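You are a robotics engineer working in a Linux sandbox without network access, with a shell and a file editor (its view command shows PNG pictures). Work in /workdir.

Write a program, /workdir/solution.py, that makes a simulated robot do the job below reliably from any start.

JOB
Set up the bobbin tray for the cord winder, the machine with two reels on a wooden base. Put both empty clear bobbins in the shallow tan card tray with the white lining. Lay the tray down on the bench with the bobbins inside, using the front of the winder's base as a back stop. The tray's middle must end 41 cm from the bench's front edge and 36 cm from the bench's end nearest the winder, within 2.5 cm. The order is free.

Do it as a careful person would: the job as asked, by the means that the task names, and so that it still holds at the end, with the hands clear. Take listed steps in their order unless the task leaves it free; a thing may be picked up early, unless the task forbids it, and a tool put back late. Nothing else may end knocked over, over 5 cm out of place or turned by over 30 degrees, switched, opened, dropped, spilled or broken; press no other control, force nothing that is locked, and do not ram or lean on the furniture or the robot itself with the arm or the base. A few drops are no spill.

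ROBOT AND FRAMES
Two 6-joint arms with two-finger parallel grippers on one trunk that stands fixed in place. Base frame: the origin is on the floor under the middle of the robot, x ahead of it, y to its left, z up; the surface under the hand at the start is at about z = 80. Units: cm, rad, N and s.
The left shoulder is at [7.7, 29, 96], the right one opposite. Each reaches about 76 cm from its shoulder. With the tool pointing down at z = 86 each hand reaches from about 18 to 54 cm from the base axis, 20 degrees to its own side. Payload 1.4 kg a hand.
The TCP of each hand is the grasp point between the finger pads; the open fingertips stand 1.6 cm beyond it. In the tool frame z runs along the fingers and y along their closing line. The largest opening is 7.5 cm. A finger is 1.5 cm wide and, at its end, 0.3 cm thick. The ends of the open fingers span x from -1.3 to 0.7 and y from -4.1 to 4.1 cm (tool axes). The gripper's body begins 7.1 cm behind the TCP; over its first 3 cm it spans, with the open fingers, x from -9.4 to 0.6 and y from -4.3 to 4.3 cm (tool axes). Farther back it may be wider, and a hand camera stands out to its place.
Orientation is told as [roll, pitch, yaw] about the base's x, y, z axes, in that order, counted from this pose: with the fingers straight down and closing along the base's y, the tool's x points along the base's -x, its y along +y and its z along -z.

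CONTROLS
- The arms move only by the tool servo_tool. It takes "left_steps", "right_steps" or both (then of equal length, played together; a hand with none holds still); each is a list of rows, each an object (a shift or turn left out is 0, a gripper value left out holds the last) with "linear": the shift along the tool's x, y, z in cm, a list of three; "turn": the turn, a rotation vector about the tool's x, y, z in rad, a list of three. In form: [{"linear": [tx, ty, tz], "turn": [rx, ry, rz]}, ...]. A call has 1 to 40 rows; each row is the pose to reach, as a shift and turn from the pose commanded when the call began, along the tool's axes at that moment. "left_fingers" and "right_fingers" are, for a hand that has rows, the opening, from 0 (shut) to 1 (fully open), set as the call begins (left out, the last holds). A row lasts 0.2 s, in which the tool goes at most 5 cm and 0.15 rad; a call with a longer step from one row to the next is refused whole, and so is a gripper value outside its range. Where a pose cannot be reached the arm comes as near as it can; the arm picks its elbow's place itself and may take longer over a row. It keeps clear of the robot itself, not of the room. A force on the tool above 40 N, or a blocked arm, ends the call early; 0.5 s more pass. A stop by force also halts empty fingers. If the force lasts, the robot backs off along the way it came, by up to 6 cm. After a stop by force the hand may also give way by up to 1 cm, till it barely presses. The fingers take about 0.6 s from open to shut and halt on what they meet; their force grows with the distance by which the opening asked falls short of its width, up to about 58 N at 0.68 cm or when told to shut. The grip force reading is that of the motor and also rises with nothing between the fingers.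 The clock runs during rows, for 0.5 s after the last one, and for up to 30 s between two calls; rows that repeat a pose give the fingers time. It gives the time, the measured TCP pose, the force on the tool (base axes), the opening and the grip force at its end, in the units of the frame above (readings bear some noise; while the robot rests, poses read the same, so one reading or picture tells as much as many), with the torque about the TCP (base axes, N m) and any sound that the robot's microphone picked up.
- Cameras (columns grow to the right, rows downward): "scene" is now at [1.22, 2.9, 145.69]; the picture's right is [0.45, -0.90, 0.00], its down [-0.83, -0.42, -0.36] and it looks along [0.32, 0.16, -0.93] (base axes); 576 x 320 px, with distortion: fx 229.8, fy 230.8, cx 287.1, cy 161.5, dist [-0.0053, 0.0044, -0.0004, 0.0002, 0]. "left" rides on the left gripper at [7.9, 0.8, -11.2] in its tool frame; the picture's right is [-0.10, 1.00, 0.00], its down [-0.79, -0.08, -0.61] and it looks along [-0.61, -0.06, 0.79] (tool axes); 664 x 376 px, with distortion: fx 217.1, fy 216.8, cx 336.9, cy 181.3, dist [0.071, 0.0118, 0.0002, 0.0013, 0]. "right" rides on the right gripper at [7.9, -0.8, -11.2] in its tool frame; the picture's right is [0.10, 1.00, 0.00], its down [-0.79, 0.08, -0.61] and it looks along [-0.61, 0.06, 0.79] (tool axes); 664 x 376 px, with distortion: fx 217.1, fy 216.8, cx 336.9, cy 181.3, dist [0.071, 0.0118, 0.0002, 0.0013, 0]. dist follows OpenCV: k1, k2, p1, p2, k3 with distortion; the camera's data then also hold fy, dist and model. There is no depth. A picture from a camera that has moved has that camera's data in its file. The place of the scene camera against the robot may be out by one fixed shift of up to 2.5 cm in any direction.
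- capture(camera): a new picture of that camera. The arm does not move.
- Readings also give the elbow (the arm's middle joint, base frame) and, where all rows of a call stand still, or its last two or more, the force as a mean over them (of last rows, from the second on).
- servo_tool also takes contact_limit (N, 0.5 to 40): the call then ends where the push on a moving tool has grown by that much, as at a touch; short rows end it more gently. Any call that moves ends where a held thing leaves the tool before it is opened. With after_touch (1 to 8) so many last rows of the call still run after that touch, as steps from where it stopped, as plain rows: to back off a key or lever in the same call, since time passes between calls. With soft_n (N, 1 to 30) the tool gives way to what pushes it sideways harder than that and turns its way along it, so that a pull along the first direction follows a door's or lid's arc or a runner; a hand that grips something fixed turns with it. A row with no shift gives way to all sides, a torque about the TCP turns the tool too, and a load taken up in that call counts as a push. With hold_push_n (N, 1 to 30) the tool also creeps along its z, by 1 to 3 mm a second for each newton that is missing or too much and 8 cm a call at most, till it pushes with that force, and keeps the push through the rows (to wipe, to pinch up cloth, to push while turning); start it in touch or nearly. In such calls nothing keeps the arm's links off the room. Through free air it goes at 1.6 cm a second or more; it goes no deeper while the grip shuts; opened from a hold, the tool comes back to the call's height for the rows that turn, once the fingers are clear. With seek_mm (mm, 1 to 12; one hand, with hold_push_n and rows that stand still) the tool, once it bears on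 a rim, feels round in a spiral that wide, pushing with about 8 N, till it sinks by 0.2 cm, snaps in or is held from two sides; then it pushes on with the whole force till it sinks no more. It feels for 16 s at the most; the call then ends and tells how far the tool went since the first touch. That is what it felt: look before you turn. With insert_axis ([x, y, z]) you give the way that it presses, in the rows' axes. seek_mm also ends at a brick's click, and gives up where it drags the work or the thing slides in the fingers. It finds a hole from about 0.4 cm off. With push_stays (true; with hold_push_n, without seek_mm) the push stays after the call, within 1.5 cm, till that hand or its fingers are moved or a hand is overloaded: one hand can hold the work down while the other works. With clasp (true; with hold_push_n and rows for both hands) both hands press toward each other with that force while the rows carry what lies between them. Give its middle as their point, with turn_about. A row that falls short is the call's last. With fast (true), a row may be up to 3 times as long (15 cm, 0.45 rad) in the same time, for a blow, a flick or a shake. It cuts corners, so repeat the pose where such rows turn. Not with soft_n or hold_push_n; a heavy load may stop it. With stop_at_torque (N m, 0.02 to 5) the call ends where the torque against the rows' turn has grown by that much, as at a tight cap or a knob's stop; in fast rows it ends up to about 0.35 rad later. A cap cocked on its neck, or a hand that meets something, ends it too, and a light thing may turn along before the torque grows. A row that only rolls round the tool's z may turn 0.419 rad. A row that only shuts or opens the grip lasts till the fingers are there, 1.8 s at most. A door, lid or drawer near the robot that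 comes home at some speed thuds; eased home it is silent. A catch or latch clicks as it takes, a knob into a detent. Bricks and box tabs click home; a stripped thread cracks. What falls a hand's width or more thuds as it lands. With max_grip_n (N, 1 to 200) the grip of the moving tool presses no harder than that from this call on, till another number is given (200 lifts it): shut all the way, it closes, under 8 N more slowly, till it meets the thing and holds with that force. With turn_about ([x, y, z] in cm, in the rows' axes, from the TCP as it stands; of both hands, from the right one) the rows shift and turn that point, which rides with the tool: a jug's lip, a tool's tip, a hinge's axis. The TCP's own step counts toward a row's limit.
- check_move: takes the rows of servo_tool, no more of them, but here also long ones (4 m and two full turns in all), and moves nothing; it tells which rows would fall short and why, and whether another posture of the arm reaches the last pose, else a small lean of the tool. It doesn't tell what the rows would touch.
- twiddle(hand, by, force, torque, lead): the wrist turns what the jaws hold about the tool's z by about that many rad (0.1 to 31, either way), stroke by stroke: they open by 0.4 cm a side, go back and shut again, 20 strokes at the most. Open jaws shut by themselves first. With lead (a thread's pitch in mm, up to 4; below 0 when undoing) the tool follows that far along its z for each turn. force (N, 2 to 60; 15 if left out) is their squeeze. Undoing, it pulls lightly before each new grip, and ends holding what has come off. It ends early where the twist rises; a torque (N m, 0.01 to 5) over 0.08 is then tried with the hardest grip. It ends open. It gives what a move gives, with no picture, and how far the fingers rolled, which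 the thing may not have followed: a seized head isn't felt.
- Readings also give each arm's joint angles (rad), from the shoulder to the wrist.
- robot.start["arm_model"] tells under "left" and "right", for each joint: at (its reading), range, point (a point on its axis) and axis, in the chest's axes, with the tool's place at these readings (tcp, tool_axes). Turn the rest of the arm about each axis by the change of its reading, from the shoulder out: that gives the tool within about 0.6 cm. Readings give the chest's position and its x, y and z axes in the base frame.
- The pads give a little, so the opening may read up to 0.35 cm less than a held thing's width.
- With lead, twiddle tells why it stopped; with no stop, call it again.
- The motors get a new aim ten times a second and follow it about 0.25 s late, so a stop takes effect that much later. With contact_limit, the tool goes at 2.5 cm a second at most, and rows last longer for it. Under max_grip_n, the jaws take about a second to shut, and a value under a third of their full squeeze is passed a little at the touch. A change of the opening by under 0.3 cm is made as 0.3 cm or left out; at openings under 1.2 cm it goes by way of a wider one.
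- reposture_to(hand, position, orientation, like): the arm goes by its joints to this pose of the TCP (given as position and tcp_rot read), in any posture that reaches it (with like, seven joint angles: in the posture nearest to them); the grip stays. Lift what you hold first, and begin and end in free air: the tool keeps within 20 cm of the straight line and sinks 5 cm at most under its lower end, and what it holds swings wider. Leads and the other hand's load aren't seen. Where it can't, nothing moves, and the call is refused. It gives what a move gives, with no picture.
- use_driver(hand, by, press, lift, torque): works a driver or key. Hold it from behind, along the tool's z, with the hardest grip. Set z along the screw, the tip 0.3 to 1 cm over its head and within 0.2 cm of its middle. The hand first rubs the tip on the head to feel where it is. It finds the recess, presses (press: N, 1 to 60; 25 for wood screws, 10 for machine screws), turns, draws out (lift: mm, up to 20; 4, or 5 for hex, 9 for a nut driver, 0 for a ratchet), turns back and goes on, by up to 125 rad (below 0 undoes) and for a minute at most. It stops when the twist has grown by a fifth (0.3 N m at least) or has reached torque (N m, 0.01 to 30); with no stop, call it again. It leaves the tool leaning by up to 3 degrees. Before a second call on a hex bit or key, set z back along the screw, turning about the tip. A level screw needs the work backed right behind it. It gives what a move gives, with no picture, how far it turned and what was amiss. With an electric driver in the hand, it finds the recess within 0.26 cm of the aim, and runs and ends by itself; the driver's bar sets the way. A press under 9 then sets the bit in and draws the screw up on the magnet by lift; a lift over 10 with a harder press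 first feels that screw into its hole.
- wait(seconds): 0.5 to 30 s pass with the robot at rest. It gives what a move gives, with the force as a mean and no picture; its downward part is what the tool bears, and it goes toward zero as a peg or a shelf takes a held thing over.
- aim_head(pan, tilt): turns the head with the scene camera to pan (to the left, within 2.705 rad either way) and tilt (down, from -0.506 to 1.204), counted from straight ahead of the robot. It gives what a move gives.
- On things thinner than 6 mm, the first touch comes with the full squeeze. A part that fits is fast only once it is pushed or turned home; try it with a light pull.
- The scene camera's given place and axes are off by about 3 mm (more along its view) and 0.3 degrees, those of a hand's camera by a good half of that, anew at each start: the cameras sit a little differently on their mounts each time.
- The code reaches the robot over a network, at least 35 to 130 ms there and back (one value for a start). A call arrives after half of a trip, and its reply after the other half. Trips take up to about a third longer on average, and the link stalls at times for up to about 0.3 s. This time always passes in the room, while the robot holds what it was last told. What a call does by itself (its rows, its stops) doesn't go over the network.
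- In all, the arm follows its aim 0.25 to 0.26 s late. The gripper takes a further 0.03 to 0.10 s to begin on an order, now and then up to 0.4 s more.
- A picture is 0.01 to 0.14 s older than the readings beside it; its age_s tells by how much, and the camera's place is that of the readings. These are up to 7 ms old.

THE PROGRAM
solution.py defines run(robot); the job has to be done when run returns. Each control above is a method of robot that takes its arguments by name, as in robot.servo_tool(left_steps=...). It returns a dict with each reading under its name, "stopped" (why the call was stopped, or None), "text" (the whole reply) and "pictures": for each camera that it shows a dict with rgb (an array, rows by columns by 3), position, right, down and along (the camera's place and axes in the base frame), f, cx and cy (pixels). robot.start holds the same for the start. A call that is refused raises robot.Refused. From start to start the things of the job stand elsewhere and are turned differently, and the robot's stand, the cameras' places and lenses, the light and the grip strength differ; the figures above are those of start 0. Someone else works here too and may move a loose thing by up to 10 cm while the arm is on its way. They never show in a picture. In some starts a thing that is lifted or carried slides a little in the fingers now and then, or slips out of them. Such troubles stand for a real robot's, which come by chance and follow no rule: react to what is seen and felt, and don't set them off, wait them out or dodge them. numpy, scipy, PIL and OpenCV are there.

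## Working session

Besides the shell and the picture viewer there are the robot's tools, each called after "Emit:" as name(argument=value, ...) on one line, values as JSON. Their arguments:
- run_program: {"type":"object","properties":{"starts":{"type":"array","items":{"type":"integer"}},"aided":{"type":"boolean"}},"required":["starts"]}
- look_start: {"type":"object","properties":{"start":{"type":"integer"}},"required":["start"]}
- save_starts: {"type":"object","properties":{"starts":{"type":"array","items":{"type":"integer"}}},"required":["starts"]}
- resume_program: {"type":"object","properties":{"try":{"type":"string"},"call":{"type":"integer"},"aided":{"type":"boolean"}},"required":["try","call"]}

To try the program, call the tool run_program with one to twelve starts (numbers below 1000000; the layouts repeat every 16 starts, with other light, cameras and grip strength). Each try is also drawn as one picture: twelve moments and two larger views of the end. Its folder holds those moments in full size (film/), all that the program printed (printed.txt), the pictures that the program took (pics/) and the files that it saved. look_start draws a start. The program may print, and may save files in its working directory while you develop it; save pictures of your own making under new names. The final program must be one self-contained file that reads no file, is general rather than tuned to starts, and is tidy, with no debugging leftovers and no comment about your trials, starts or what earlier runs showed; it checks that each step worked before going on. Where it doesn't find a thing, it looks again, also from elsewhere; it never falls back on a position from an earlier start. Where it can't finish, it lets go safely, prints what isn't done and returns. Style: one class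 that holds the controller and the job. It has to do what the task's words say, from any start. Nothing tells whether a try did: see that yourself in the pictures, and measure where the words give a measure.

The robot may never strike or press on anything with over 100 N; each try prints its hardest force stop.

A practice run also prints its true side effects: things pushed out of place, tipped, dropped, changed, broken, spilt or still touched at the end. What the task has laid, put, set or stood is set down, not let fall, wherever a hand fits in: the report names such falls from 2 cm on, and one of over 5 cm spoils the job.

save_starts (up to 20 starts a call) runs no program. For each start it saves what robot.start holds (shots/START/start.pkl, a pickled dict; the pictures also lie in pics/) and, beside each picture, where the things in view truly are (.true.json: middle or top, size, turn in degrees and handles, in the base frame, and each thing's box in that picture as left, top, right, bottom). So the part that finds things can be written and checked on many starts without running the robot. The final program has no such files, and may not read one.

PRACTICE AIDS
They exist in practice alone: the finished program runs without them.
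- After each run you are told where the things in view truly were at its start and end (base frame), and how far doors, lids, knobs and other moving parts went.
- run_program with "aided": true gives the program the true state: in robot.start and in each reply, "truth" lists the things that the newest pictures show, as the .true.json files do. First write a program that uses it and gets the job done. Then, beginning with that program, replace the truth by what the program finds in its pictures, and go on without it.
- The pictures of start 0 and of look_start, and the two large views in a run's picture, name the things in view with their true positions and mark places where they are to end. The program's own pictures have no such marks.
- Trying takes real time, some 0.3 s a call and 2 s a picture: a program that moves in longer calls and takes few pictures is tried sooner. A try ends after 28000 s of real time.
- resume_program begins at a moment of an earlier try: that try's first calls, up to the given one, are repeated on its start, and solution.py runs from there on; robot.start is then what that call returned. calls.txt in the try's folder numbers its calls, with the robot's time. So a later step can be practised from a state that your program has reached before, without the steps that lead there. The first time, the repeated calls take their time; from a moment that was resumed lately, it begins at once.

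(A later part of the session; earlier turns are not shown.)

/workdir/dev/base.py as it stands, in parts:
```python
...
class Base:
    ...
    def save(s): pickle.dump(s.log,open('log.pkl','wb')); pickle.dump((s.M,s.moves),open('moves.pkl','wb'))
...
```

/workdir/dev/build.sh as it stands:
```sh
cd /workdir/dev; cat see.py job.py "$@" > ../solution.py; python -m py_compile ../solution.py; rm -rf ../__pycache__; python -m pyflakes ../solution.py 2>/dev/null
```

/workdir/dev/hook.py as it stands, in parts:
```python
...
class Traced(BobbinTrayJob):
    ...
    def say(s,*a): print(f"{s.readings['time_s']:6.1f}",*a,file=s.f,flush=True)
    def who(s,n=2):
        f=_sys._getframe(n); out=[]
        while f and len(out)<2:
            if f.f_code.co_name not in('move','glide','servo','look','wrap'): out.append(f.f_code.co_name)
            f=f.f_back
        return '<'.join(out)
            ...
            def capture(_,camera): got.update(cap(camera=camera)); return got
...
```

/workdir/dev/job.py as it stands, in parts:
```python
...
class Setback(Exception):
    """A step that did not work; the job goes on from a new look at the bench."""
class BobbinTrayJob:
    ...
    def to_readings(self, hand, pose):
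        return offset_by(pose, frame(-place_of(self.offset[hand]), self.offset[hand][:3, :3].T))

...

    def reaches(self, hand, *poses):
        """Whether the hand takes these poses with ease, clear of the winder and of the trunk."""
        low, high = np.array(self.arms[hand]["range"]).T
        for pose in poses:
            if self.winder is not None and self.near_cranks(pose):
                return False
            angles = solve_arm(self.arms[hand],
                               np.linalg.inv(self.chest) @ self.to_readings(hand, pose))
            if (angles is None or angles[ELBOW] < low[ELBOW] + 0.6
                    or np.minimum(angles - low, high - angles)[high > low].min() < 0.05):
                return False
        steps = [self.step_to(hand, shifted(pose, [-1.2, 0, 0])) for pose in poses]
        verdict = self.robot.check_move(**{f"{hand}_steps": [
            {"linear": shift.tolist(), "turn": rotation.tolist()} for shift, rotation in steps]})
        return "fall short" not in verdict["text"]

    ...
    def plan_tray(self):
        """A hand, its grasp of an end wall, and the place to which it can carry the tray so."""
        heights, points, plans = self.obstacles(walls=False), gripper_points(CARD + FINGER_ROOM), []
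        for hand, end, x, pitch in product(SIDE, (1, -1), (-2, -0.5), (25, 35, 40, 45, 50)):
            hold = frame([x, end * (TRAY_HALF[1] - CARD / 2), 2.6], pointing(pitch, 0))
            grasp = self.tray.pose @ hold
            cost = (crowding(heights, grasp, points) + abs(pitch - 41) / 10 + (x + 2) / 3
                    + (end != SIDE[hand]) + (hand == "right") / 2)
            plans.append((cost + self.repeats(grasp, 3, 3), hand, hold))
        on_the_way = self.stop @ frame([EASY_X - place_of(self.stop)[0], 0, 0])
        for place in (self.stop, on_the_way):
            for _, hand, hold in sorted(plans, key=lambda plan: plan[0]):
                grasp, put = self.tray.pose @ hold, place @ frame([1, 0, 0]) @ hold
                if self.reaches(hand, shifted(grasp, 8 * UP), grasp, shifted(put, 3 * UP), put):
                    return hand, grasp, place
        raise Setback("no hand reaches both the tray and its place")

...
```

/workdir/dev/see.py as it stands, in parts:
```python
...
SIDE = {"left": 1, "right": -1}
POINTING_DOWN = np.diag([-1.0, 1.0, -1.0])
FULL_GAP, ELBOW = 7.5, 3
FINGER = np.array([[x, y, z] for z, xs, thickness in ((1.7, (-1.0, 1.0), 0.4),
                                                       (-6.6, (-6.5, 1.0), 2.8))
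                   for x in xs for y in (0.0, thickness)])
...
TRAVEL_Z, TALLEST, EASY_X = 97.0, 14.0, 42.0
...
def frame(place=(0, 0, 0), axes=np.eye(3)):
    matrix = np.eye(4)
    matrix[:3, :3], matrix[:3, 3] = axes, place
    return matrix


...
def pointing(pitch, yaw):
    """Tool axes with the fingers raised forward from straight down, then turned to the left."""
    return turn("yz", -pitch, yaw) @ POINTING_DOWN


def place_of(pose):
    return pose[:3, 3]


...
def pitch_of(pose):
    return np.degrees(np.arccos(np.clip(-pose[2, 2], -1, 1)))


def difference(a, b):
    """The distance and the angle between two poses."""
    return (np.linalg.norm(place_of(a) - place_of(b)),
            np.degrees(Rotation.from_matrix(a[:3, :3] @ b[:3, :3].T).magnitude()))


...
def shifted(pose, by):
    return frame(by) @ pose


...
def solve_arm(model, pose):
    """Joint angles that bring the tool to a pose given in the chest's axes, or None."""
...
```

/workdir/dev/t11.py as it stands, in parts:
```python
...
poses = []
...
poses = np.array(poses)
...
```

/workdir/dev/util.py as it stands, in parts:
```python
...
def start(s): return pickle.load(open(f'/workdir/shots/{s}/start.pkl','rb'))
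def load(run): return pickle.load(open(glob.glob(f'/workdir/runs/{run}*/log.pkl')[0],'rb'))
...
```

```bash
cd /workdir && grep -E "reach |SURVEY|CAL|SETBACK|INSIDE" runs/021_start119/trace.txt | cut -c1-220; grep -c check_move runs/020_start119/calls.txt; sed -n 140,200p runs/020_start119/calls.txt | tr '\n' ';'
```

```text
   7.9 SURVEY tray [43.77  2.61 80.  ] -0.1 m0.75 stop [71.55  3.78 80.  ] goal [70.17  3.78 80.  ] [ 51.32 -10.71  82.2 ]S m0.95 [48.92 17.36 82.2 ]S m0.93 [ 61.72 -25.78  81.46]L229 m0.69
  15.9 CAL right [1.42 0.98 0.38] [-2.25 -0.66 -0.09] m0.71
  15.9 INSIDE
  56.8 SURVEY tray [43.79  2.62 80.  ] -0.2 m0.75 stop [71.55  3.78 80.  ] goal [70.17  3.78 80.  ] [48.93 17.36 82.19]S m0.93 [ 61.78 -25.79  81.45]L48 m0.69
  61.9 CAL left [0.88 0.53 0.55] [-4.42 -0.95 -4.19] m0.70
  61.9 INSIDE [ 0.   -2.99  2.45]
  70.7 SETBACK no bobbin is where one was expected
  78.6 SURVEY tray [43.79  2.62 80.  ] -0.2 m0.75 stop [71.55  3.78 80.  ] goal [70.17  3.78 80.  ] [55.08 19.58 82.2 ]S m0.94 [ 61.81 -25.77  81.45]L228 m0.72
  83.5 CAL left [0.89 0.25 0.49] [-4.03 -0.36 -3.88] m0.71
  83.5 INSIDE [-0.32 -2.99  2.45]
 124.5 SURVEY tray [43.8   2.62 80.  ] -0.2 m0.75 stop [71.55  3.78 80.  ] goal [70.17  3.78 80.  ] [ 61.77 -25.77  81.46]L49 m0.72
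 124.5    reach left [72.05 12.31 82.6 ] p35 False ['e1.82/m1.02', 'e1.97/m1.05', 'none', 'none']
 124.5    reach left [70.55 12.31 82.6 ] p25 False ['e1.68/m0.79', 'e1.85/m1.08', 'Cnone', 'Cnone']
 124.5    reach right [72.05 -4.74 82.6 ] p35 False ['e1.80/m1.06', 'e1.95/m1.06', 'Cnone', 'Cnone']
 124.5    reach left [72.05 12.31 82.6 ] p40 False ['e1.91/m1.08', 'e2.06/m0.96', 'none', 'none']
 124.5    reach left [72.05 12.31 82.6 ] p25 False ['e1.62/m0.78', 'e1.79/m1.07', 'Cnone', 'Cnone']
 124.5    reach left [72.05 -4.74 82.6 ] p35 False ['e1.04/m0.59', 'e1.23/m0.86', 'Cnone', 'Cnone']
 124.5    reach right [70.55 -4.74 82.6 ] p25 False ['e1.66/m0.84', 'e1.83/m1.13', 'Cnone', 'Cnone']
 124.5    reach right [72.05 -4.74 82.6 ] p40 False ['e1.89/m1.13', 'e2.04/m0.98', 'Cnone', 'Cnone']
 124.5    reach left [70.55 -4.74 82.6 ] p25 False ['e0.82/m0.36', 'e1.08/m0.65', 'Cnone', 'Cnone']
 124.5    reach right [72.05 12.31 82.6 ] p35 False ['e0.97/m0.65', 'e1.18/m0.92', 'none', 'none']
 124.5    reach right [72.05 -4.74 82.6 ] p25 False ['e1.60/m0.83', 'e1.77/m1.11', 'Cnone', 'Cnone']
 124.5    reach left [72.05 -4.74 82.6 ] p40 False ['e1.16/m0.72', 'e1.33/m0.94', 'Cnone', 'Cnone']
 124.5    reach left [70.55 12.31 82.6 ] p35 False ['e1.87/m1.02', 'e2.03/m0.99', 'none', 'none']
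 124.5    reach left [72.05 -4.74 82.6 ] p25 False ['e0.70/m0.31', 'e0.99/m0.62', 'Cnone', 'Cnone']
 124.5    reach right [70.55 12.31 82.6 ] p25 False ['e0.75/m0.41', 'e1.02/m0.71', 'Cnone', 'Cnone']
 124.5    reach right [72.05 12.31 82.6 ] p40 False ['e1.10/m0.78', 'e1.28/m1.02', 'none', 'none']
 124.5    reach left [72.05 12.31 82.6 ] p45 False ['e2.00/m1.02', 'e2.14/m0.88', 'none', 'none']
 124.5    reach right [70.55 -4.74 82.6 ] p35 False ['e1.85/m1.06', 'e2.01/m1.01', 'Cnone', 'Cnone']
 124.5    reach right [72.05 12.31 82.6 ] p25 False ['e0.60/m0.35', 'e0.93/m0.67', 'Cnone', 'Cnone']
 124.5    reach right [72.05 -4.74 82.6 ] p45 False ['e1.98/m1.04', 'e2.12/m0.90', 'Cnone', 'Cnone']
 124.5    reach left [70.55 -4.74 82.6 ] p35 False ['e1.11/m0.61', 'e1.29/m0.87', 'Cnone', 'Cnone']
 124.5    reach left [72.05 -4.74 82.6 ] p45 False ['e1.27/m0.84', 'e1.42/m0.87', 'Cnone', 'Cnone']
 124.5    reach left [70.55 12.31 82.6 ] p40 False ['e1.96/m1.06', 'e2.11/m0.91', 'none', 'none']
 124.5    reach right [70.55 12.31 82.6 ] p35 False ['e1.04/m0.67', 'e1.24/m0.94', 'none', 'none']
 124.5    reach right [70.55 -4.74 82.6 ] p40 False ['e1.94/m1.08', 'e2.09/m0.93', 'Cnone', 'Cnone']
 124.5    reach right [72.05 12.31 82.6 ] p45 False ['e1.22/m0.90', 'e1.37/m0.94', 'none', 'none']
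 124.5    reach left [72.05 12.31 82.6 ] p50 False ['e2.09/m0.93', 'e2.22/m0.80', 'none', 'e0.32/m0.32']
 124.5    reach left [70.55 -4.74 82.6 ] p40 False ['e1.22/m0.72', 'e1.38/m0.93', 'Cnone', 'Cnone']
 124.5    reach right [72.05 -4.74 82.6 ] p50 False ['e2.07/m0.95', 'e2.19/m0.83', 'none', 'none']
 124.5    reach right [70.55 12.31 82.6 ] p40 False ['e1.16/m0.79', 'e1.34/m1.01', 'none', 'none']
 124.5    reach left [72.05 -4.74 82.6 ] p50 False ['e1.37/m0.80', 'e1.51/m0.80', 'none', 'none']
 124.5    reach left [70.55 12.31 82.6 ] p45 False ['e2.05/m0.97', 'e2.19/m0.83', 'none', 'none']
 124.5    reach right [72.05 12.31 82.6 ] p50 False ['e1.32/m0.87', 'e1.46/m0.87', 'none', 'none']
 124.5    reach right [70.55 -4.74 82.6 ] p45 False ['e2.03/m0.99', 'e2.17/m0.85', 'none', 'none']
 124.5    reach left [70.55 -4.74 82.6 ] p45 False ['e1.32/m0.84', 'e1.47/m0.86', 'none', 'none']
 124.5    reach right [70.55 12.31 82.6 ] p45 False ['e1.27/m0.91', 'e1.42/m0.93', 'none', 'none']
 124.5    reach left [70.55 12.31 82.6 ] p50 True ['e2.14/m0.88', 'e2.27/m0.75', 'e0.60/m0.60', 'e0.67/m0.67']
 129.8 CAL left [0.87 0.28 0.53] [-4.02 -0.26 -3.98] m0.70
 129.8 INSIDE [-0.32 -2.99  2.45] [-0.65  2.65  2.45]
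 129.8    reach left [72.05 12.31 82.6 ] p35 False ['e1.82/m1.02', 'e1.97/m1.05', 'none', 'none']
 129.8    reach left [70.55 12.31 82.6 ] p25 False ['e1.68/m0.79', 'e1.85/m1.09', 'Cnone', 'Cnone']
 129.8    reach right [72.05 -4.74 82.6 ] p35 False ['e1.80/m1.06', 'e1.95/m1.06', 'Cnone', 'Cnone']
 129.8    reach left [72.05 12.31 82.6 ] p40 False ['e1.91/m1.07', 'e2.06/m0.96', 'none', 'none']
 129.8    reach left [72.05 12.31 82.6 ] p25 False ['e1.62/m0.78', 'e1.79/m1.07', 'Cnone', 'Cnone']
 129.8    reach left [72.05 -4.74 82.6 ] p35 False ['e1.04/m0.59', 'e1.23/m0.86', 'Cnone', 'Cnone']
 129.8    reach right [70.55 -4.74 82.6 ] p25 False ['e1.66/m0.84', 'e1.83/m1.13', 'Cnone', 'Cnone']
 129.8    reach right [72.05 -4.74 82.6 ] p40 False ['e1.89/m1.13', 'e2.04/m0.98', 'Cnone', 'Cnone']
 129.8    reach left [70.55 -4.74 82.6 ] p25 False ['e0.82/m0.36', 'e1.08/m0.65', 'Cnone', 'Cnone']
 129.8    reach right [72.05 12.31 82.6 ] p35 False ['e0.97/m0.65', 'e1.18/m0.92', 'none', 'none']
 129.8    reach right [72.05 -4.74 82.6 ] p25 False ['e1.60/m0.83', 'e1.77/m1.11', 'Cnone', 'Cnone']
 129.8    reach left [72.05 -4.74 82.6 ] p40 False ['e1.16/m0.72', 'e1.33/m0.94', 'Cnone', 'Cnone']
 129.8    reach left [70.55 12.31 82.6 ] p35 False ['e1.87/m1.02', 'e2.03/m0.99', 'none', 'none']
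 129.8    reach left [72.05 -4.74 82.6 ] p25 False ['e0.70/m0.32', 'e0.99/m0.62', 'Cnone', 'Cnone']
 129.8    reach right [70.55 12.31 82.6 ] p25 False ['e0.75/m0.41', 'e1.02/m0.71', 'Cnone', 'Cnone']
 129.8    reach right [72.05 12.31 82.6 ] p40 False ['e1.10/m0.78', 'e1.28/m1.02', 'none', 'none']
 129.8    reach left [72.05 12.31 82.6 ] p45 False ['e2.00/m1.02', 'e2.14/m0.88', 'none', 'none']
 129.8    reach right [70.55 -4.74 82.6 ] p35 False ['e1.85/m1.06', 'e2.01/m1.01', 'Cnone', 'Cnone']
 129.8    reach right [72.05 12.31 82.6 ] p25 False ['e0.60/m0.35', 'e0.93/m0.67', 'Cnone', 'Cnone']
 129.8    reach right [72.05 -4.74 82.6 ] p45 False ['e1.98/m1.04', 'e2.12/m0.90', 'Cnone', 'Cnone']
 129.8    reach left [70.55 -4.74 82.6 ] p35 False ['e1.11/m0.61', 'e1.29/m0.87', 'Cnone', 'Cnone']
 129.8    reach left [72.05 -4.74 82.6 ] p45 False ['e1.26/m0.84', 'e1.42/m0.87', 'Cnone', 'Cnone']
 129.8    reach left [70.55 12.31 82.6 ] p40 False ['e1.96/m1.06', 'e2.11/m0.91', 'none', 'none']
 129.8    reach right [70.55 12.31 82.6 ] p35 False ['e1.04/m0.67', 'e1.24/m0.94', 'none', 'none']
 129.8    reach right [70.55 -4.74 82.6 ] p40 False ['e1.94/m1.08', 'e2.09/m0.93', 'Cnone', 'Cnone']
 129.8    reach right [72.05 12.31 82.6 ] p45 False ['e1.22/m0.90', 'e1.37/m0.94', 'none', 'none']
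 129.8    reach left [72.05 12.31 82.6 ] p50 False ['e2.09/m0.93', 'e2.22/m0.80', 'none', 'e0.32/m0.32']
 129.8    reach left [70.55 -4.74 82.6 ] p40 False ['e1.22/m0.72', 'e1.38/m0.93', 'Cnone', 'Cnone']
 129.8    reach right [72.05 -4.74 82.6 ] p50 False ['e2.07/m0.95', 'e2.19/m0.83', 'none', 'none']
 129.8    reach right [70.55 12.31 82.6 ] p40 False ['e1.16/m0.79', 'e1.34/m1.01', 'none', 'none']
 129.8    reach left [72.05 -4.74 82.6 ] p50 False ['e1.37/m0.79', 'e1.51/m0.79', 'none', 'none']
 129.8    reach left [70.55 12.31 82.6 ] p45 False ['e2.05/m0.97', 'e2.19/m0.83', 'none', 'none']
 129.8    reach right [72.05 12.31 82.6 ] p50 False ['e1.32/m0.87', 'e1.46/m0.87', 'none', 'none']
 129.8    reach right [70.55 -4.74 82.6 ] p45 False ['e2.03/m0.99', 'e2.17/m0.85', 'none', 'none']
 129.8    reach left [70.55 -4.74 82.6 ] p45 False ['e1.32/m0.84', 'e1.47/m0.86', 'none', 'none']
 129.8    reach right [70.55 12.31 82.6 ] p45 False ['e1.27/m0.91', 'e1.42/m0.93', 'none', 'none']
 129.8    reach left [70.55 12.31 82.6 ] p50 True ['e2.14/m0.88', 'e2.27/m0.75', 'e0.60/m0.60', 'e0.68/m0.68']
 129.8 INSIDE [-0.32 -2.99  2.45] [-0.65  2.65  2.45]
 135.9 CAL left [ 0.75 -0.32  0.5 ] [-0.66 -1.06 -3.8 ] m0.79
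 173.4 SURVEY tray [71.28  3.92 80.  ] 0.1 m0.78 stop [71.55  3.78 80.  ] goal [70.17  3.78 80.  ] [ 61.7  -25.74  81.46]L228 m0.73
 173.4    reach left [70.55 12.31 82.6 ] p40 False ['none', 'none', 'none', 'none']
 173.4    reach left [70.55 12.31 82.6 ] p45 False ['none', 'e0.61/m0.61', 'none', 'none']
 173.4    reach left [72.05 12.31 82.6 ] p40 False ['none', 'none', 'none', 'none']
 173.4    reach right [70.55 -4.74 82.6 ] p40 False ['none', 'none', 'Cnone', 'Cnone']
 173.4    reach left [70.55 12.31 82.6 ] p35 False ['none', 'none', 'none', 'none']
 173.4    reach left [70.55 12.31 82.6 ] p50 True ['e0.66/m0.66', 'e0.87/m0.87', 'e0.64/m0.64', 'e0.71/m0.71']
 178.8 CAL left [ 0.77 -0.21  1.03] [ 0.03 -0.88 -2.65] m0.74
 178.8 INSIDE [0.   2.32 2.45] [ 0.   -2.99  2.45]
 185.3 SURVEY tray [71.28  3.93 80.  ] 0.1 m0.78 stop [71.55  3.78 80.  ] goal [70.17  3.78 80.  ] [ 61.74 -25.78  81.45]L227 m0.71
79
140 161.7 s check_move;141 165.0 s servo_tool;142 165.1 s capture;143 165.7 s check_move;144 167.2 s servo_tool;145 168.7 s servo_tool;146 169.7 s servo_tool;147 169.7 s capture;148 171.9 s servo_tool;149 172.8 s servo_tool;150 174.3 s servo_tool;151 177.0 s servo_tool;152 178.5 s servo_tool;153 179.7 s servo_tool;154 181.2 s servo_tool;155 182.2 s servo_tool;156 183.1 s servo_tool;157 184.7 s servo_tool;158 185.6 s servo_tool;159 187.6 s servo_tool;160 189.1 s servo_tool;161 190.4 s servo_tool;162 191.6 s servo_tool;163 191.6 s check_move;164 194.0 s servo_tool;165 196.5 s servo_tool;166 198.2 s servo_tool;167 199.3 s aim_head;168 199.3 s capture;169 200.6 s check_move;170 200.7 s check_move;171 204.0 s servo_tool;172 204.0 s capture;173 205.0 s check_move;174 206.8 s servo_tool;175 208.3 s servo_tool;176 209.2 s servo_tool;177 209.3 s capture;178 211.5 s servo_tool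;179 212.4 s servo_tool;180 214.0 s servo_tool;181 214.9 s servo_tool;182 215.9 s servo_tool;183 216.8 s servo_tool;184 219.5 s servo_tool;185 220.8 s servo_tool;186 221.9 s servo_tool;187 223.1 s servo_tool;188 224.0 s servo_tool;189 225.0 s servo_tool;190 226.5 s servo_tool;191 227.5 s servo_tool;192 229.4 s servo_tool;193 230.9 s servo_tool;194 232.3 s servo_tool;195 233.4 s servo_tool;196 233.5 s check_move;197 235.6 s servo_tool;198 238.3 s servo_tool;199 240.1 s servo_tool;200 241.1 s aim_head;
```

View /workdir/runs/020_start116/film.png

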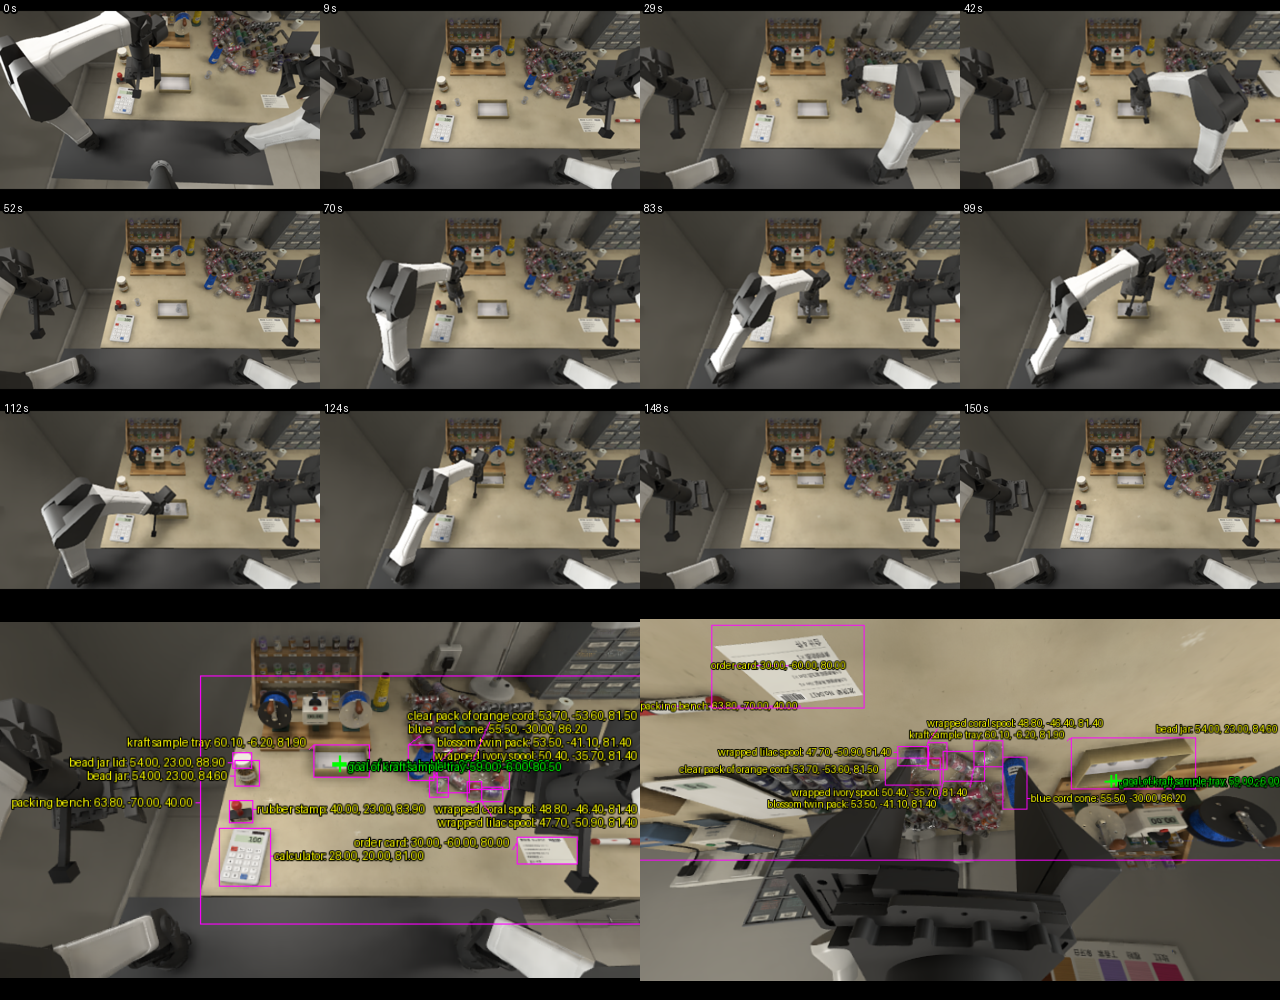

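```bash
cd /workdir && ls shots | tr '\n' ' '; cat > dev/t20.py <<'EOF'
import sys,pickle,json,glob,numpy as np
sys.path.insert(0,'/workdir/dev')
from see import *
for s in range(16):
    f=glob.glob(f'/workdir/shots/{s}/pics/*scene.true.json')
    if not f: continue
    T=json.load(open(f[0])); T=T if isinstance(T,list) else T.get('things',T)
    b=[t for t in T if 'bench' in t['name'] and 'centre' in t][0]['centre']
    print(s,b[:2],end=' | ')
print()
S=pickle.load(open('/workdir/shots/0/start.pkl','rb'))
chest=frame(S["chest position"], np.array(S["chest axes"]).T)
print(S['arm_model']['left']['range'])
for by in (-60,-65,-70):
  for hand in SIDE:
    m=S['arm_model'][hand]; low,high=np.array(m['range']).T
    for pitch,x in ((50,-2),(45,-2),(40,-2)):
        out=[]
        for a in (-3,-2,-1,0,0.7,1,1.5,2,2.5,3):
            pose=frame([70.2+a+x,by+64+SIDE[hand]*8.52,82.6],pointing(pitch,0))
            q=solve_arm(m,np.linalg.inv(chest)@pose)
            out.append(f"{a}:"+('----' if q is None else f"{q[3]-low[3]:.2f}"))
        print(by,hand,pitch,' '.join(out))
EOF
python dev/t20.py
```

```text
0 1 10 11 12 13 14 15 2 3 4 5 6 7 8 9 0 [68.8, -70.0] | 1 [68.8, -70.0] | 2 [73.8, -60.0] | 3 [68.8, -65.0] | 4 [63.8, -70.0] | 5 [68.8, -70.0] | 6 [63.8, -70.0] | 7 [73.8, -60.0] | 8 [63.8, -70.0] | 9 [68.8, -65.0] | 10 [63.8, -70.0] | 11 [63.8, -60.0] | 12 [68.8, -70.0] | 13 [68.8, -70.0] | 14 [68.8, -60.0] | 15 [68.8, -65.0] | 
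[[-2.58309, 3.01942], [-1.53589, 2.05949], [0.0, 0.0], [0.03491, 3.05433], [-1.53589, 1.53589], [0.03491, 3.10669], [-2.05949, 2.05949]]
-60 left 50 -3:1.23 -2:1.15 -1:1.07 0:0.98 0.7:0.91 1:0.87 1.5:0.81 2:0.74 2.5:0.67 3:0.59
-60 left 45 -3:1.07 -2:0.98 -1:0.88 0:0.77 0.7:0.65 1:0.60 1.5:0.50 2:0.37 2.5:---- 3:----
-60 left 40 -3:0.88 -2:0.76 -1:0.61 0:0.36 0.7:---- 1:---- 1.5:---- 2:---- 2.5:---- 3:----
-60 right 50 -3:0.91 -2:0.81 -1:0.69 0:0.51 0.7:0.28 1:---- 1.5:---- 2:---- 2.5:---- 3:----
-60 right 45 -3:0.69 -2:0.51 -1:---- 0:---- 0.7:---- 1:---- 1.5:---- 2:---- 2.5:---- 3:----
-60 right 40 -3:---- -2:---- -1:---- 0:---- 0.7:---- 1:---- 1.5:---- 2:---- 2.5:---- 3:----
-65 left 50 -3:1.06 -2:0.97 -1:0.88 0:0.75 0.7:0.65 1:0.60 1.5:0.50 2:0.34 2.5:---- 3:----
-65 left 45 -3:0.87 -2:0.76 -1:0.63 0:0.39 0.7:---- 1:---- 1.5:---- 2:---- 2.5:---- 3:----
-65 left 40 -3:0.61 -2:0.37 -1:---- 0:---- 0.7:---- 1:---- 1.5:---- 2:---- 2.5:---- 3:----
-65 right 50 -3:1.13 -2:1.05 -1:0.95 0:0.85 0.7:0.77 1:0.73 1.5:0.66 2:0.58 2.5:0.45 3:0.25
-65 right 45 -3:0.97 -2:0.86 -1:0.74 0:0.59 0.7:0.42 1:0.32 1.5:---- 2:---- 2.5:---- 3:----
-65 right 40 -3:0.73 -2:0.58 -1:0.31 0:---- 0.7:---- 1:---- 1.5:---- 2:---- 2.5:---- 3:----
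-70 left 50 -3:0.81 -2:0.67 -1:0.50 0:---- 0.7:---- 1:---- 1.5:---- 2:---- 2.5:---- 3:----
-70 left 45 -3:0.49 -2:---- -1:---- 0:---- 0.7:---- 1:---- 1.5:---- 2:---- 2.5:---- 3:----
-70 left 40 -3:---- -2:---- -1:---- 0:---- 0.7:---- 1:---- 1.5:---- 2:---- 2.5:---- 3:----
-70 right 50 -3:1.27 -2:1.20 -1:1.12 0:1.04 0.7:0.97 1:0.94 1.5:0.89 2:0.82 2.5:0.76 3:0.69
-70 right 45 -3:1.13 -2:1.04 -1:0.95 0:0.85 0.7:0.75 1:0.70 1.5:0.63 2:0.53 2.5:0.39 3:----
-70 right 40 -3:0.95 -2:0.84 -1:0.70 0:0.53 0.7:0.31 1:---- 1.5:---- 2:---- 2.5:---- 3:----
```

```bash
cd /workdir && grep -E "carry_tray|set_down|bring_tray|withdraw" runs/021_start119/trace.txt | tail -16 | cut -c1-200; ls runs/020_start116/film; sed -n 85,121p runs/020_start116/calls.txt | tr '\n' ';'
```

```text
 137.9   bring_tray<run left [41.83 11.15 86.1 ] p50 y-0 err [ 0.4  -0.26  0.89] 1.6 F [0.7, -2.4, 2.2] gap 2.66  
 139.1   bring_tray<run left [41.83 11.15 86.1 ] p50 y-0 err [-0.07 -0.03 -0.09] 0.4 F [1.9, -2.2, 0.9] gap 2.66  
 140.8   bring_tray<run left [41.83 11.15 82.6 ] p50 y-0 err [ 0.07 -0.02  0.01] 0.4 F [2.4, -2.6, 2.3] gap 2.66  
 145.0   carry_tray<bring_tray left [41.8  11.16 85.44] p50 y0 err [-0.57  0.6  -1.05] 2.2 F [-0.3, -0.4, -3.8] gap 0.22  
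 146.2   carry_tray<bring_tray left [41.8  11.16 85.44] p50 y0 err [ 0.03  0.08 -0.04] 0.5 F [1.2, -1.0, -0.2] gap 0.22  
 147.3   carry_tray<bring_tray left [41.77 12.87 85.24] p50 y0 err [ 0.12 -0.43  0.33] 0.5 F [2.9, -3.8, -1.5] gap 0.22  
 152.4   carry_tray<bring_tray left [67.52 12.87 85.24] p50 y0 err [-0.   -0.08  1.16] 1.3 F [-8.0, 2.2, -0.5] gap 0.22  
 153.4   carry_tray<bring_tray left [67.52 12.87 85.24] p50 y0 err [-0.06  0.06 -0.06] 0.3 F [-9.5, 2.8, -0.3] gap 0.22  
 154.3   set_down<carry_tray left [67.52 12.87 85.18] p50 y0 err [ 0.1  -0.01  0.03] 0.3 F [-7.0, 2.4, 0.1] gap 0.22  
 155.8   set_down<carry_tray left [67.52 12.87 82.24] p50 y0 err [ 0.16 -0.03  0.64] 0.5 F [2.9, -1.2, 1.5] gap 0.22  
 156.8   set_down<carry_tray left [67.52 12.87 82.24] p50 y0 err [ 0.2  -0.1   0.32] 0.8 F [-4.2, 1.5, 0.6] gap 0.22  
 158.7   carry_tray<bring_tray left [70.22 12.87 82.56] p50 y0 err [-0.91 -0.45  0.  ] 1.6 F [-18.7, 5.5, 4.1] gap 0.25  
 160.1   carry_tray<bring_tray left [70.22 12.87 82.56] p50 y0 err [-0.8  -0.41  0.04] 2.5 F [-19.3, 3.2, 6.0] gap 0.25  
 162.9   withdraw<park left [70.5  12.88 84.25] p51 y1 err [ 0.12  0.19 -2.04] 0.7 F [6.6, -2.0, -1.7] gap 2.66  
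 164.3   withdraw<park left [70.5  12.88 84.25] p51 y1 err [-0.09  0.28 -0.09] 0.4 F [2.7, -0.5, -2.4] gap 2.66  
 167.3   withdraw<park left [54.89 13.09 97.  ] p50 y1 err [0.43 0.08 1.01] 0.9 F [4.8, -1.6, 1.4] gap 2.66  
00_0s.png
01_9s.png
02_29s.png
03_42s.png
04_52s.png
05_70s.png
06_83s.png
07_99s.png
08_112s.png
09_124s.png
10_148s.png
11_150s.png
85 99.2 s servo_tool;86 99.3 s capture;87 99.7 s check_move;88 101.4 s servo_tool;89 103.4 s servo_tool;90 103.4 s capture;91 105.3 s servo_tool;92 106.3 s servo_tool;93 107.8 s servo_tool;94 110.2 s servo_tool;95 111.5 s servo_tool;96 112.7 s servo_tool;97 113.7 s servo_tool;98 117.8 s servo_tool;99 118.8 s servo_tool;100 120.3 s servo_tool;101 121.3 s servo_tool;102 123.0 s servo_tool;103 124.2 s servo_tool;104 125.7 s servo_tool;105 127.1 s servo_tool;106 128.2 s servo_tool;107 128.3 s check_move;108 130.8 s servo_tool;109 134.6 s servo_tool;110 136.3 s servo_tool;111 137.4 s aim_head;112 137.4 s capture;113 138.8 s check_move;114 138.8 s check_move;115 143.0 s servo_tool;116 143.1 s capture;117 147.6 s servo_tool;118 148.9 s servo_tool;119 150.0 s aim_head;120 150.0 s capture;
```

```bash
cd /workdir && python - <<'EOF'
from PIL import Image
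import glob
fs=['runs/020_start116/film/08_112s.png','runs/020_start116/film/09_124s.png']
ims=[Image.open(f) for f in fs]; print(ims[0].size)
W,H=ims[0].size
c=[ims[0].crop((int(W*.40),int(H*.35),int(W*.65),int(H*.72))),ims[1].crop((int(W*.40),int(H*.17),int(W*.65),int(H*.54)))]
c=[x.resize((600,int(600*x.size[1]/x.size[0])),Image.LANCZOS) for x in c]
p=sorted(glob.glob('runs/020_start116/pics/*left.png'))[-2:]; print(p)
out=Image.new('RGB',(1328,c[0].size[1]+376))
for i,x in enumerate(c): out.paste(x,(664*i,0))
for i,f in enumerate(p): out.paste(Image.open(f),(664*i,c[0].size[1]))
out.save('v/a.png')
EOF
```

```text
(640, 400)
['runs/020_start116/pics/104_left.png', 'runs/020_start116/pics/135_left.png']
```

View /workdir/v/a.png

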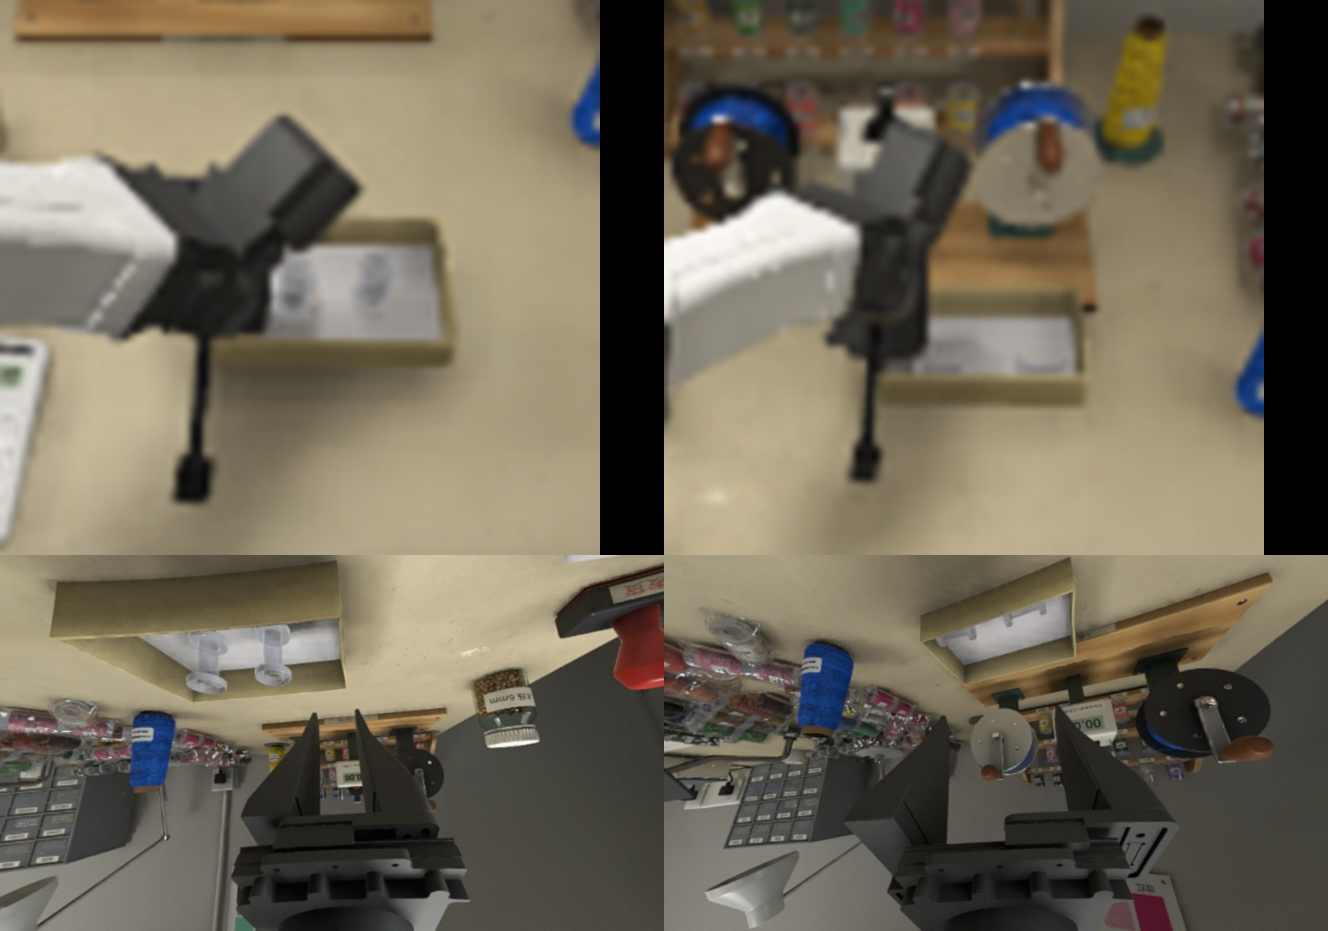

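```bash
cd /workdir && cat > solution.py <<'EOF'
def run(robot):
    s=robot.start
    print({k:s[k] for k in s if k.startswith('left_') and 'joint' not in k})
    print(s['text'][:600])
    for c in ('scene','left'):
        r=robot.capture(camera=c)
        print([(t['name'],t['centre'],t['yaw'],t['tilt']) for t in r.get('truth',[]) if 'centre' in t and ('bobbin' in t['name'] or 'tray' in t['name'])])
EOF
```

```text
(no output)
```

Emit:
resume_program(try="020_start116", call=98, aided=true)

```text
start 116: the program ran to its end; ended at 118 s after 2 calls; force stops 0; side effects: sample tray is still touched; picture: runs/022_start116/film.png
truly, at the start (base frame, cm): empty bobbin middle [44.3, -25.5, 82.2], turned 85.0 degrees; kraft sample tray top [38.7, -6.6, 80.2], turned -90.0 degrees; empty bobbin middle [43.0, 13.5, 82.2], turned -38.0 degrees; kraft sample tray middle [38.7, -6.6, 81.9], turned -90.0 degrees; packing bench middle [63.8, -70.0, 40.0], turned -90.0 degrees; calculator middle [28.0, 20.0, 81.0], turned -96.0 degrees; order card middle [30.0, -60.0, 80.0], turned -90.0 degrees; rubber stamp middle [40.0, 23.0, 83.9], turned -82.0 degrees; wrapped lilac spool middle [47.7, -50.9, 81.4], turned 174.0 degrees; wrapped coral spool middle [48.8, -46.4, 81.4], turned 72.0 degrees; bead jar lid middle [54.0, 23.0, 88.9], turned -80.0 degrees; wrapped ivory spool middle [50.4, -35.7, 81.4], turned 46.0 degrees; wrapped dusky rose spool middle [49.9, -64.2, 81.5], turned -17.0 degrees; clear pack of orange cord middle [53.7, -53.6, 81.5], turned -90.0 degrees; blossom twin pack middle [53.5, -41.1, 81.4], turned -52.0 degrees; bead jar middle [54.0, 23.0, 84.6], turned -80.0 degrees
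truly, at the end (base frame, cm): kraft sample tray top [58.3, -5.9, 83.9], turned -90.0 degrees; kraft sample tray middle [58.3, -5.9, 85.6], turned -90.0 degrees; packing bench middle [63.8, -70.0, 40.0], turned -90.0 degrees; counter reset button middle [69.6, 2.0, 94.4], slid to -0.0 (shut 0.0, open 0.2); supply reel crank middle [71.1, 14.5, 92.8], turned to 0.0 degrees (shut 0.0, open 360.0); winder crank middle [71.1, -10.5, 92.8], turned to 0.0 degrees (shut 0.0, open 360.0); bead jar middle [54.0, 23.0, 84.6], turned -80.0 degrees; rubber stamp middle [40.0, 23.0, 83.9], turned -82.0 degrees; order card middle [30.0, -60.0, 80.0], turned -90.0 degrees; wrapped coral spool middle [48.8, -46.4, 81.4], turned 72.0 degrees; wrapped ivory spool middle [50.4, -35.7, 81.4], turned 46.0 degrees; blue cord cone middle [55.5, -30.0, 86.2], turned -90.0 degrees; wrapped lilac spool middle [47.7, -50.9, 81.4], turned 174.0 degrees; pumpkin cord spool middle [89.5, 0.0, 84.2], turned -95.0 degrees; calculator middle [28.0, 20.0, 81.0], turned -96.0 degrees; lemon cord spool middle [89.5, -5.4, 84.2], turned -83.0 degrees
truly, parts that move: counter reset button slides from 0 (shut) to 2 (open) mm: -0 at the start, -0 to -0 on the way, -0 at the end; winder crank turns from 0 (shut) to 360 (open) degrees: 0 at the start, 0 to 0 on the way, 0 at the end; supply reel crank turns from 0 (shut) to 360 (open) degrees: 0 at the start, 0 to 0 on the way, 0 at the end
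{'left_position': [56.97, 2.98, 86.01], 'left_tcp_rot': [0.019, -0.693, -0.071], 'left_contact_force': [-6.6, 2.4, -1.2], 'left_moment': [0.03, -0.05, 0.05], 'left_finger_gap': 0.23, 'left_finger_force': 29.6, 'left_elbow': [25.02, 18.4, 112.9]}
time_s: 117.8
left_position: [56.97, 2.98, 86.01]
left_tcp_rot: [0.019, -0.693, -0.071]
left_contact_force: [-6.6, 2.4, -1.2]
left_moment: [0.03, -0.05, 0.05]
left_finger_gap: 0.23
left_finger_force: 29.6
left_joint angles: [0.55, 0.876, 0.0, 1.147, 0.49, 1.887, 0.38]
left_elbow: [25.02, 18.4, 112.9]
right_position: [25.71, -37.89, 102.01]
right_tcp_rot: [-0.007, -0.41, -0.155]
right_contact_force: [-0.6, -1.1, -0.3]
right_moment: [0.01, 0.0, -0.04]
right_finger_gap: 7.51
right_finger_force: 0.0
right_joint angles: [-0.407, -0.419, 0.0, 2.0, 1.161, 1.478, -0.23]
right_elbow: [-2.0, -26.6, 120.
[('empty bobbin', [54.9, -10.9, 85.4], -6.0, 90), ('empty bobbin', [54.8, -2.4, 85.3], -179.0, 90), ('kraft sample tray', [58.3, -5.9, 85.6], -90.0, 1)]
[('empty bobbin', [54.9, -10.9, 85.4], -6.0, 90), ('empty bobbin', [54.8, -2.4, 85.3], -179.0, 90), ('kraft sample tray', [58.3, -5.9, 85.6], -90.0, 1)]
```

```bash
cd /workdir/dev && cp job.py job_v3.py && cp see.py see_v3.py && python - <<'EOF'
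s=open('job.py').read()
a=s.replace('''    def reaches(self, hand, *poses):
        """Whether the hand takes these poses with ease, clear of the winder and of the trunk."""
''','''    def reaches(self, hand, *poses, bend=EASY_BEND):
        """Whether the hand takes these poses with a bent elbow, clear of the winder and trunk."""
''').replace("angles[ELBOW] < low[ELBOW] + 0.6","angles[ELBOW] < low[ELBOW] + bend")
old=a[a.index("        on_the_way = self.stop @"):a.index("        raise Setback(\"no hand reaches both")]
new='''        ways = [(self.stop, share * EASY_BEND) for share in (1, 0.7, 0.35)]
        on_the_way = self.stop @ frame([EASY_X - place_of(self.stop)[0], 0, 0])
        if difference(self.tray.pose, on_the_way)[0] > 4:
            ways.append((on_the_way, EASY_BEND))
        for place, bend in ways:
            for _, hand, hold in sorted(plans, key=lambda plan: plan[0]):
                grasp, put = self.tray.pose @ hold, place @ frame([1, 0, 0]) @ hold
                if self.reaches(hand, shifted(grasp, [-1, 0, 8]), grasp, shifted(put, [-2, 0, 3]),
                                put, bend=bend):
                    return hand, grasp, place
'''
a=a.replace(old,new)
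open('job.py','w').write(a)
s=open('see.py').read()
s=s.replace("FULL_GAP, ELBOW = 7.5, 3\n","FULL_GAP, ELBOW = 7.5, 3\nEASY_BEND = 0.6  # rad at the elbow; a straighter arm has little reach in hand\n")
open('see.py','w').write(s)
EOF
diff job_v3.py job.py
cat > sc_far.py <<'EOF'

def scenario(j):
    # development: forbid the best holds so that the arm has to stretch
    old=j.reaches
    def reaches(hand,*poses,bend=EASY_BEND):
        tray='plan_tray' in j.who() and len(poses)==4
        if tray and pitch_of(poses[-1])>46: return False
        r=old(hand,*poses,bend=bend)
        if tray and r:
            low, high = np.array(j.arms[hand]["range"]).T
            j.say('   reach',hand,place_of(poses[-1]),f"p{pitch_of(poses[-1]):.0f}",bend,[round(solve_arm(j.arms[hand],np.linalg.inv(j.chest) @ j.to_readings(hand, p))[ELBOW]-low[ELBOW],2) for p in poses])
        return r
    j.reaches=reaches
    globals()['ROUNDS']=7
EOF
cd .. && sh dev/build.sh hook.py sc_far.py
```

```text
48,49c48,49
<     def reaches(self, hand, *poses):
<         """Whether the hand takes these poses with ease, clear of the winder and of the trunk."""
---
>     def reaches(self, hand, *poses, bend=EASY_BEND):
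>         """Whether the hand takes these poses with a bent elbow, clear of the winder and trunk."""
56c56
<             if (angles is None or angles[ELBOW] < low[ELBOW] + 0.6
---
>             if (angles is None or angles[ELBOW] < low[ELBOW] + bend
332a333
>         ways = [(self.stop, share * EASY_BEND) for share in (1, 0.7, 0.35)]
334c335,337
<         for place in (self.stop, on_the_way):
---
>         if difference(self.tray.pose, on_the_way)[0] > 4:
>             ways.append((on_the_way, EASY_BEND))
>         for place, bend in ways:
337c340,341
<                 if self.reaches(hand, shifted(grasp, 8 * UP), grasp, shifted(put, 3 * UP), put):
---
>                 if self.reaches(hand, shifted(grasp, [-1, 0, 8]), grasp, shifted(put, [-2, 0, 3]),
>                                 put, bend=bend):
```

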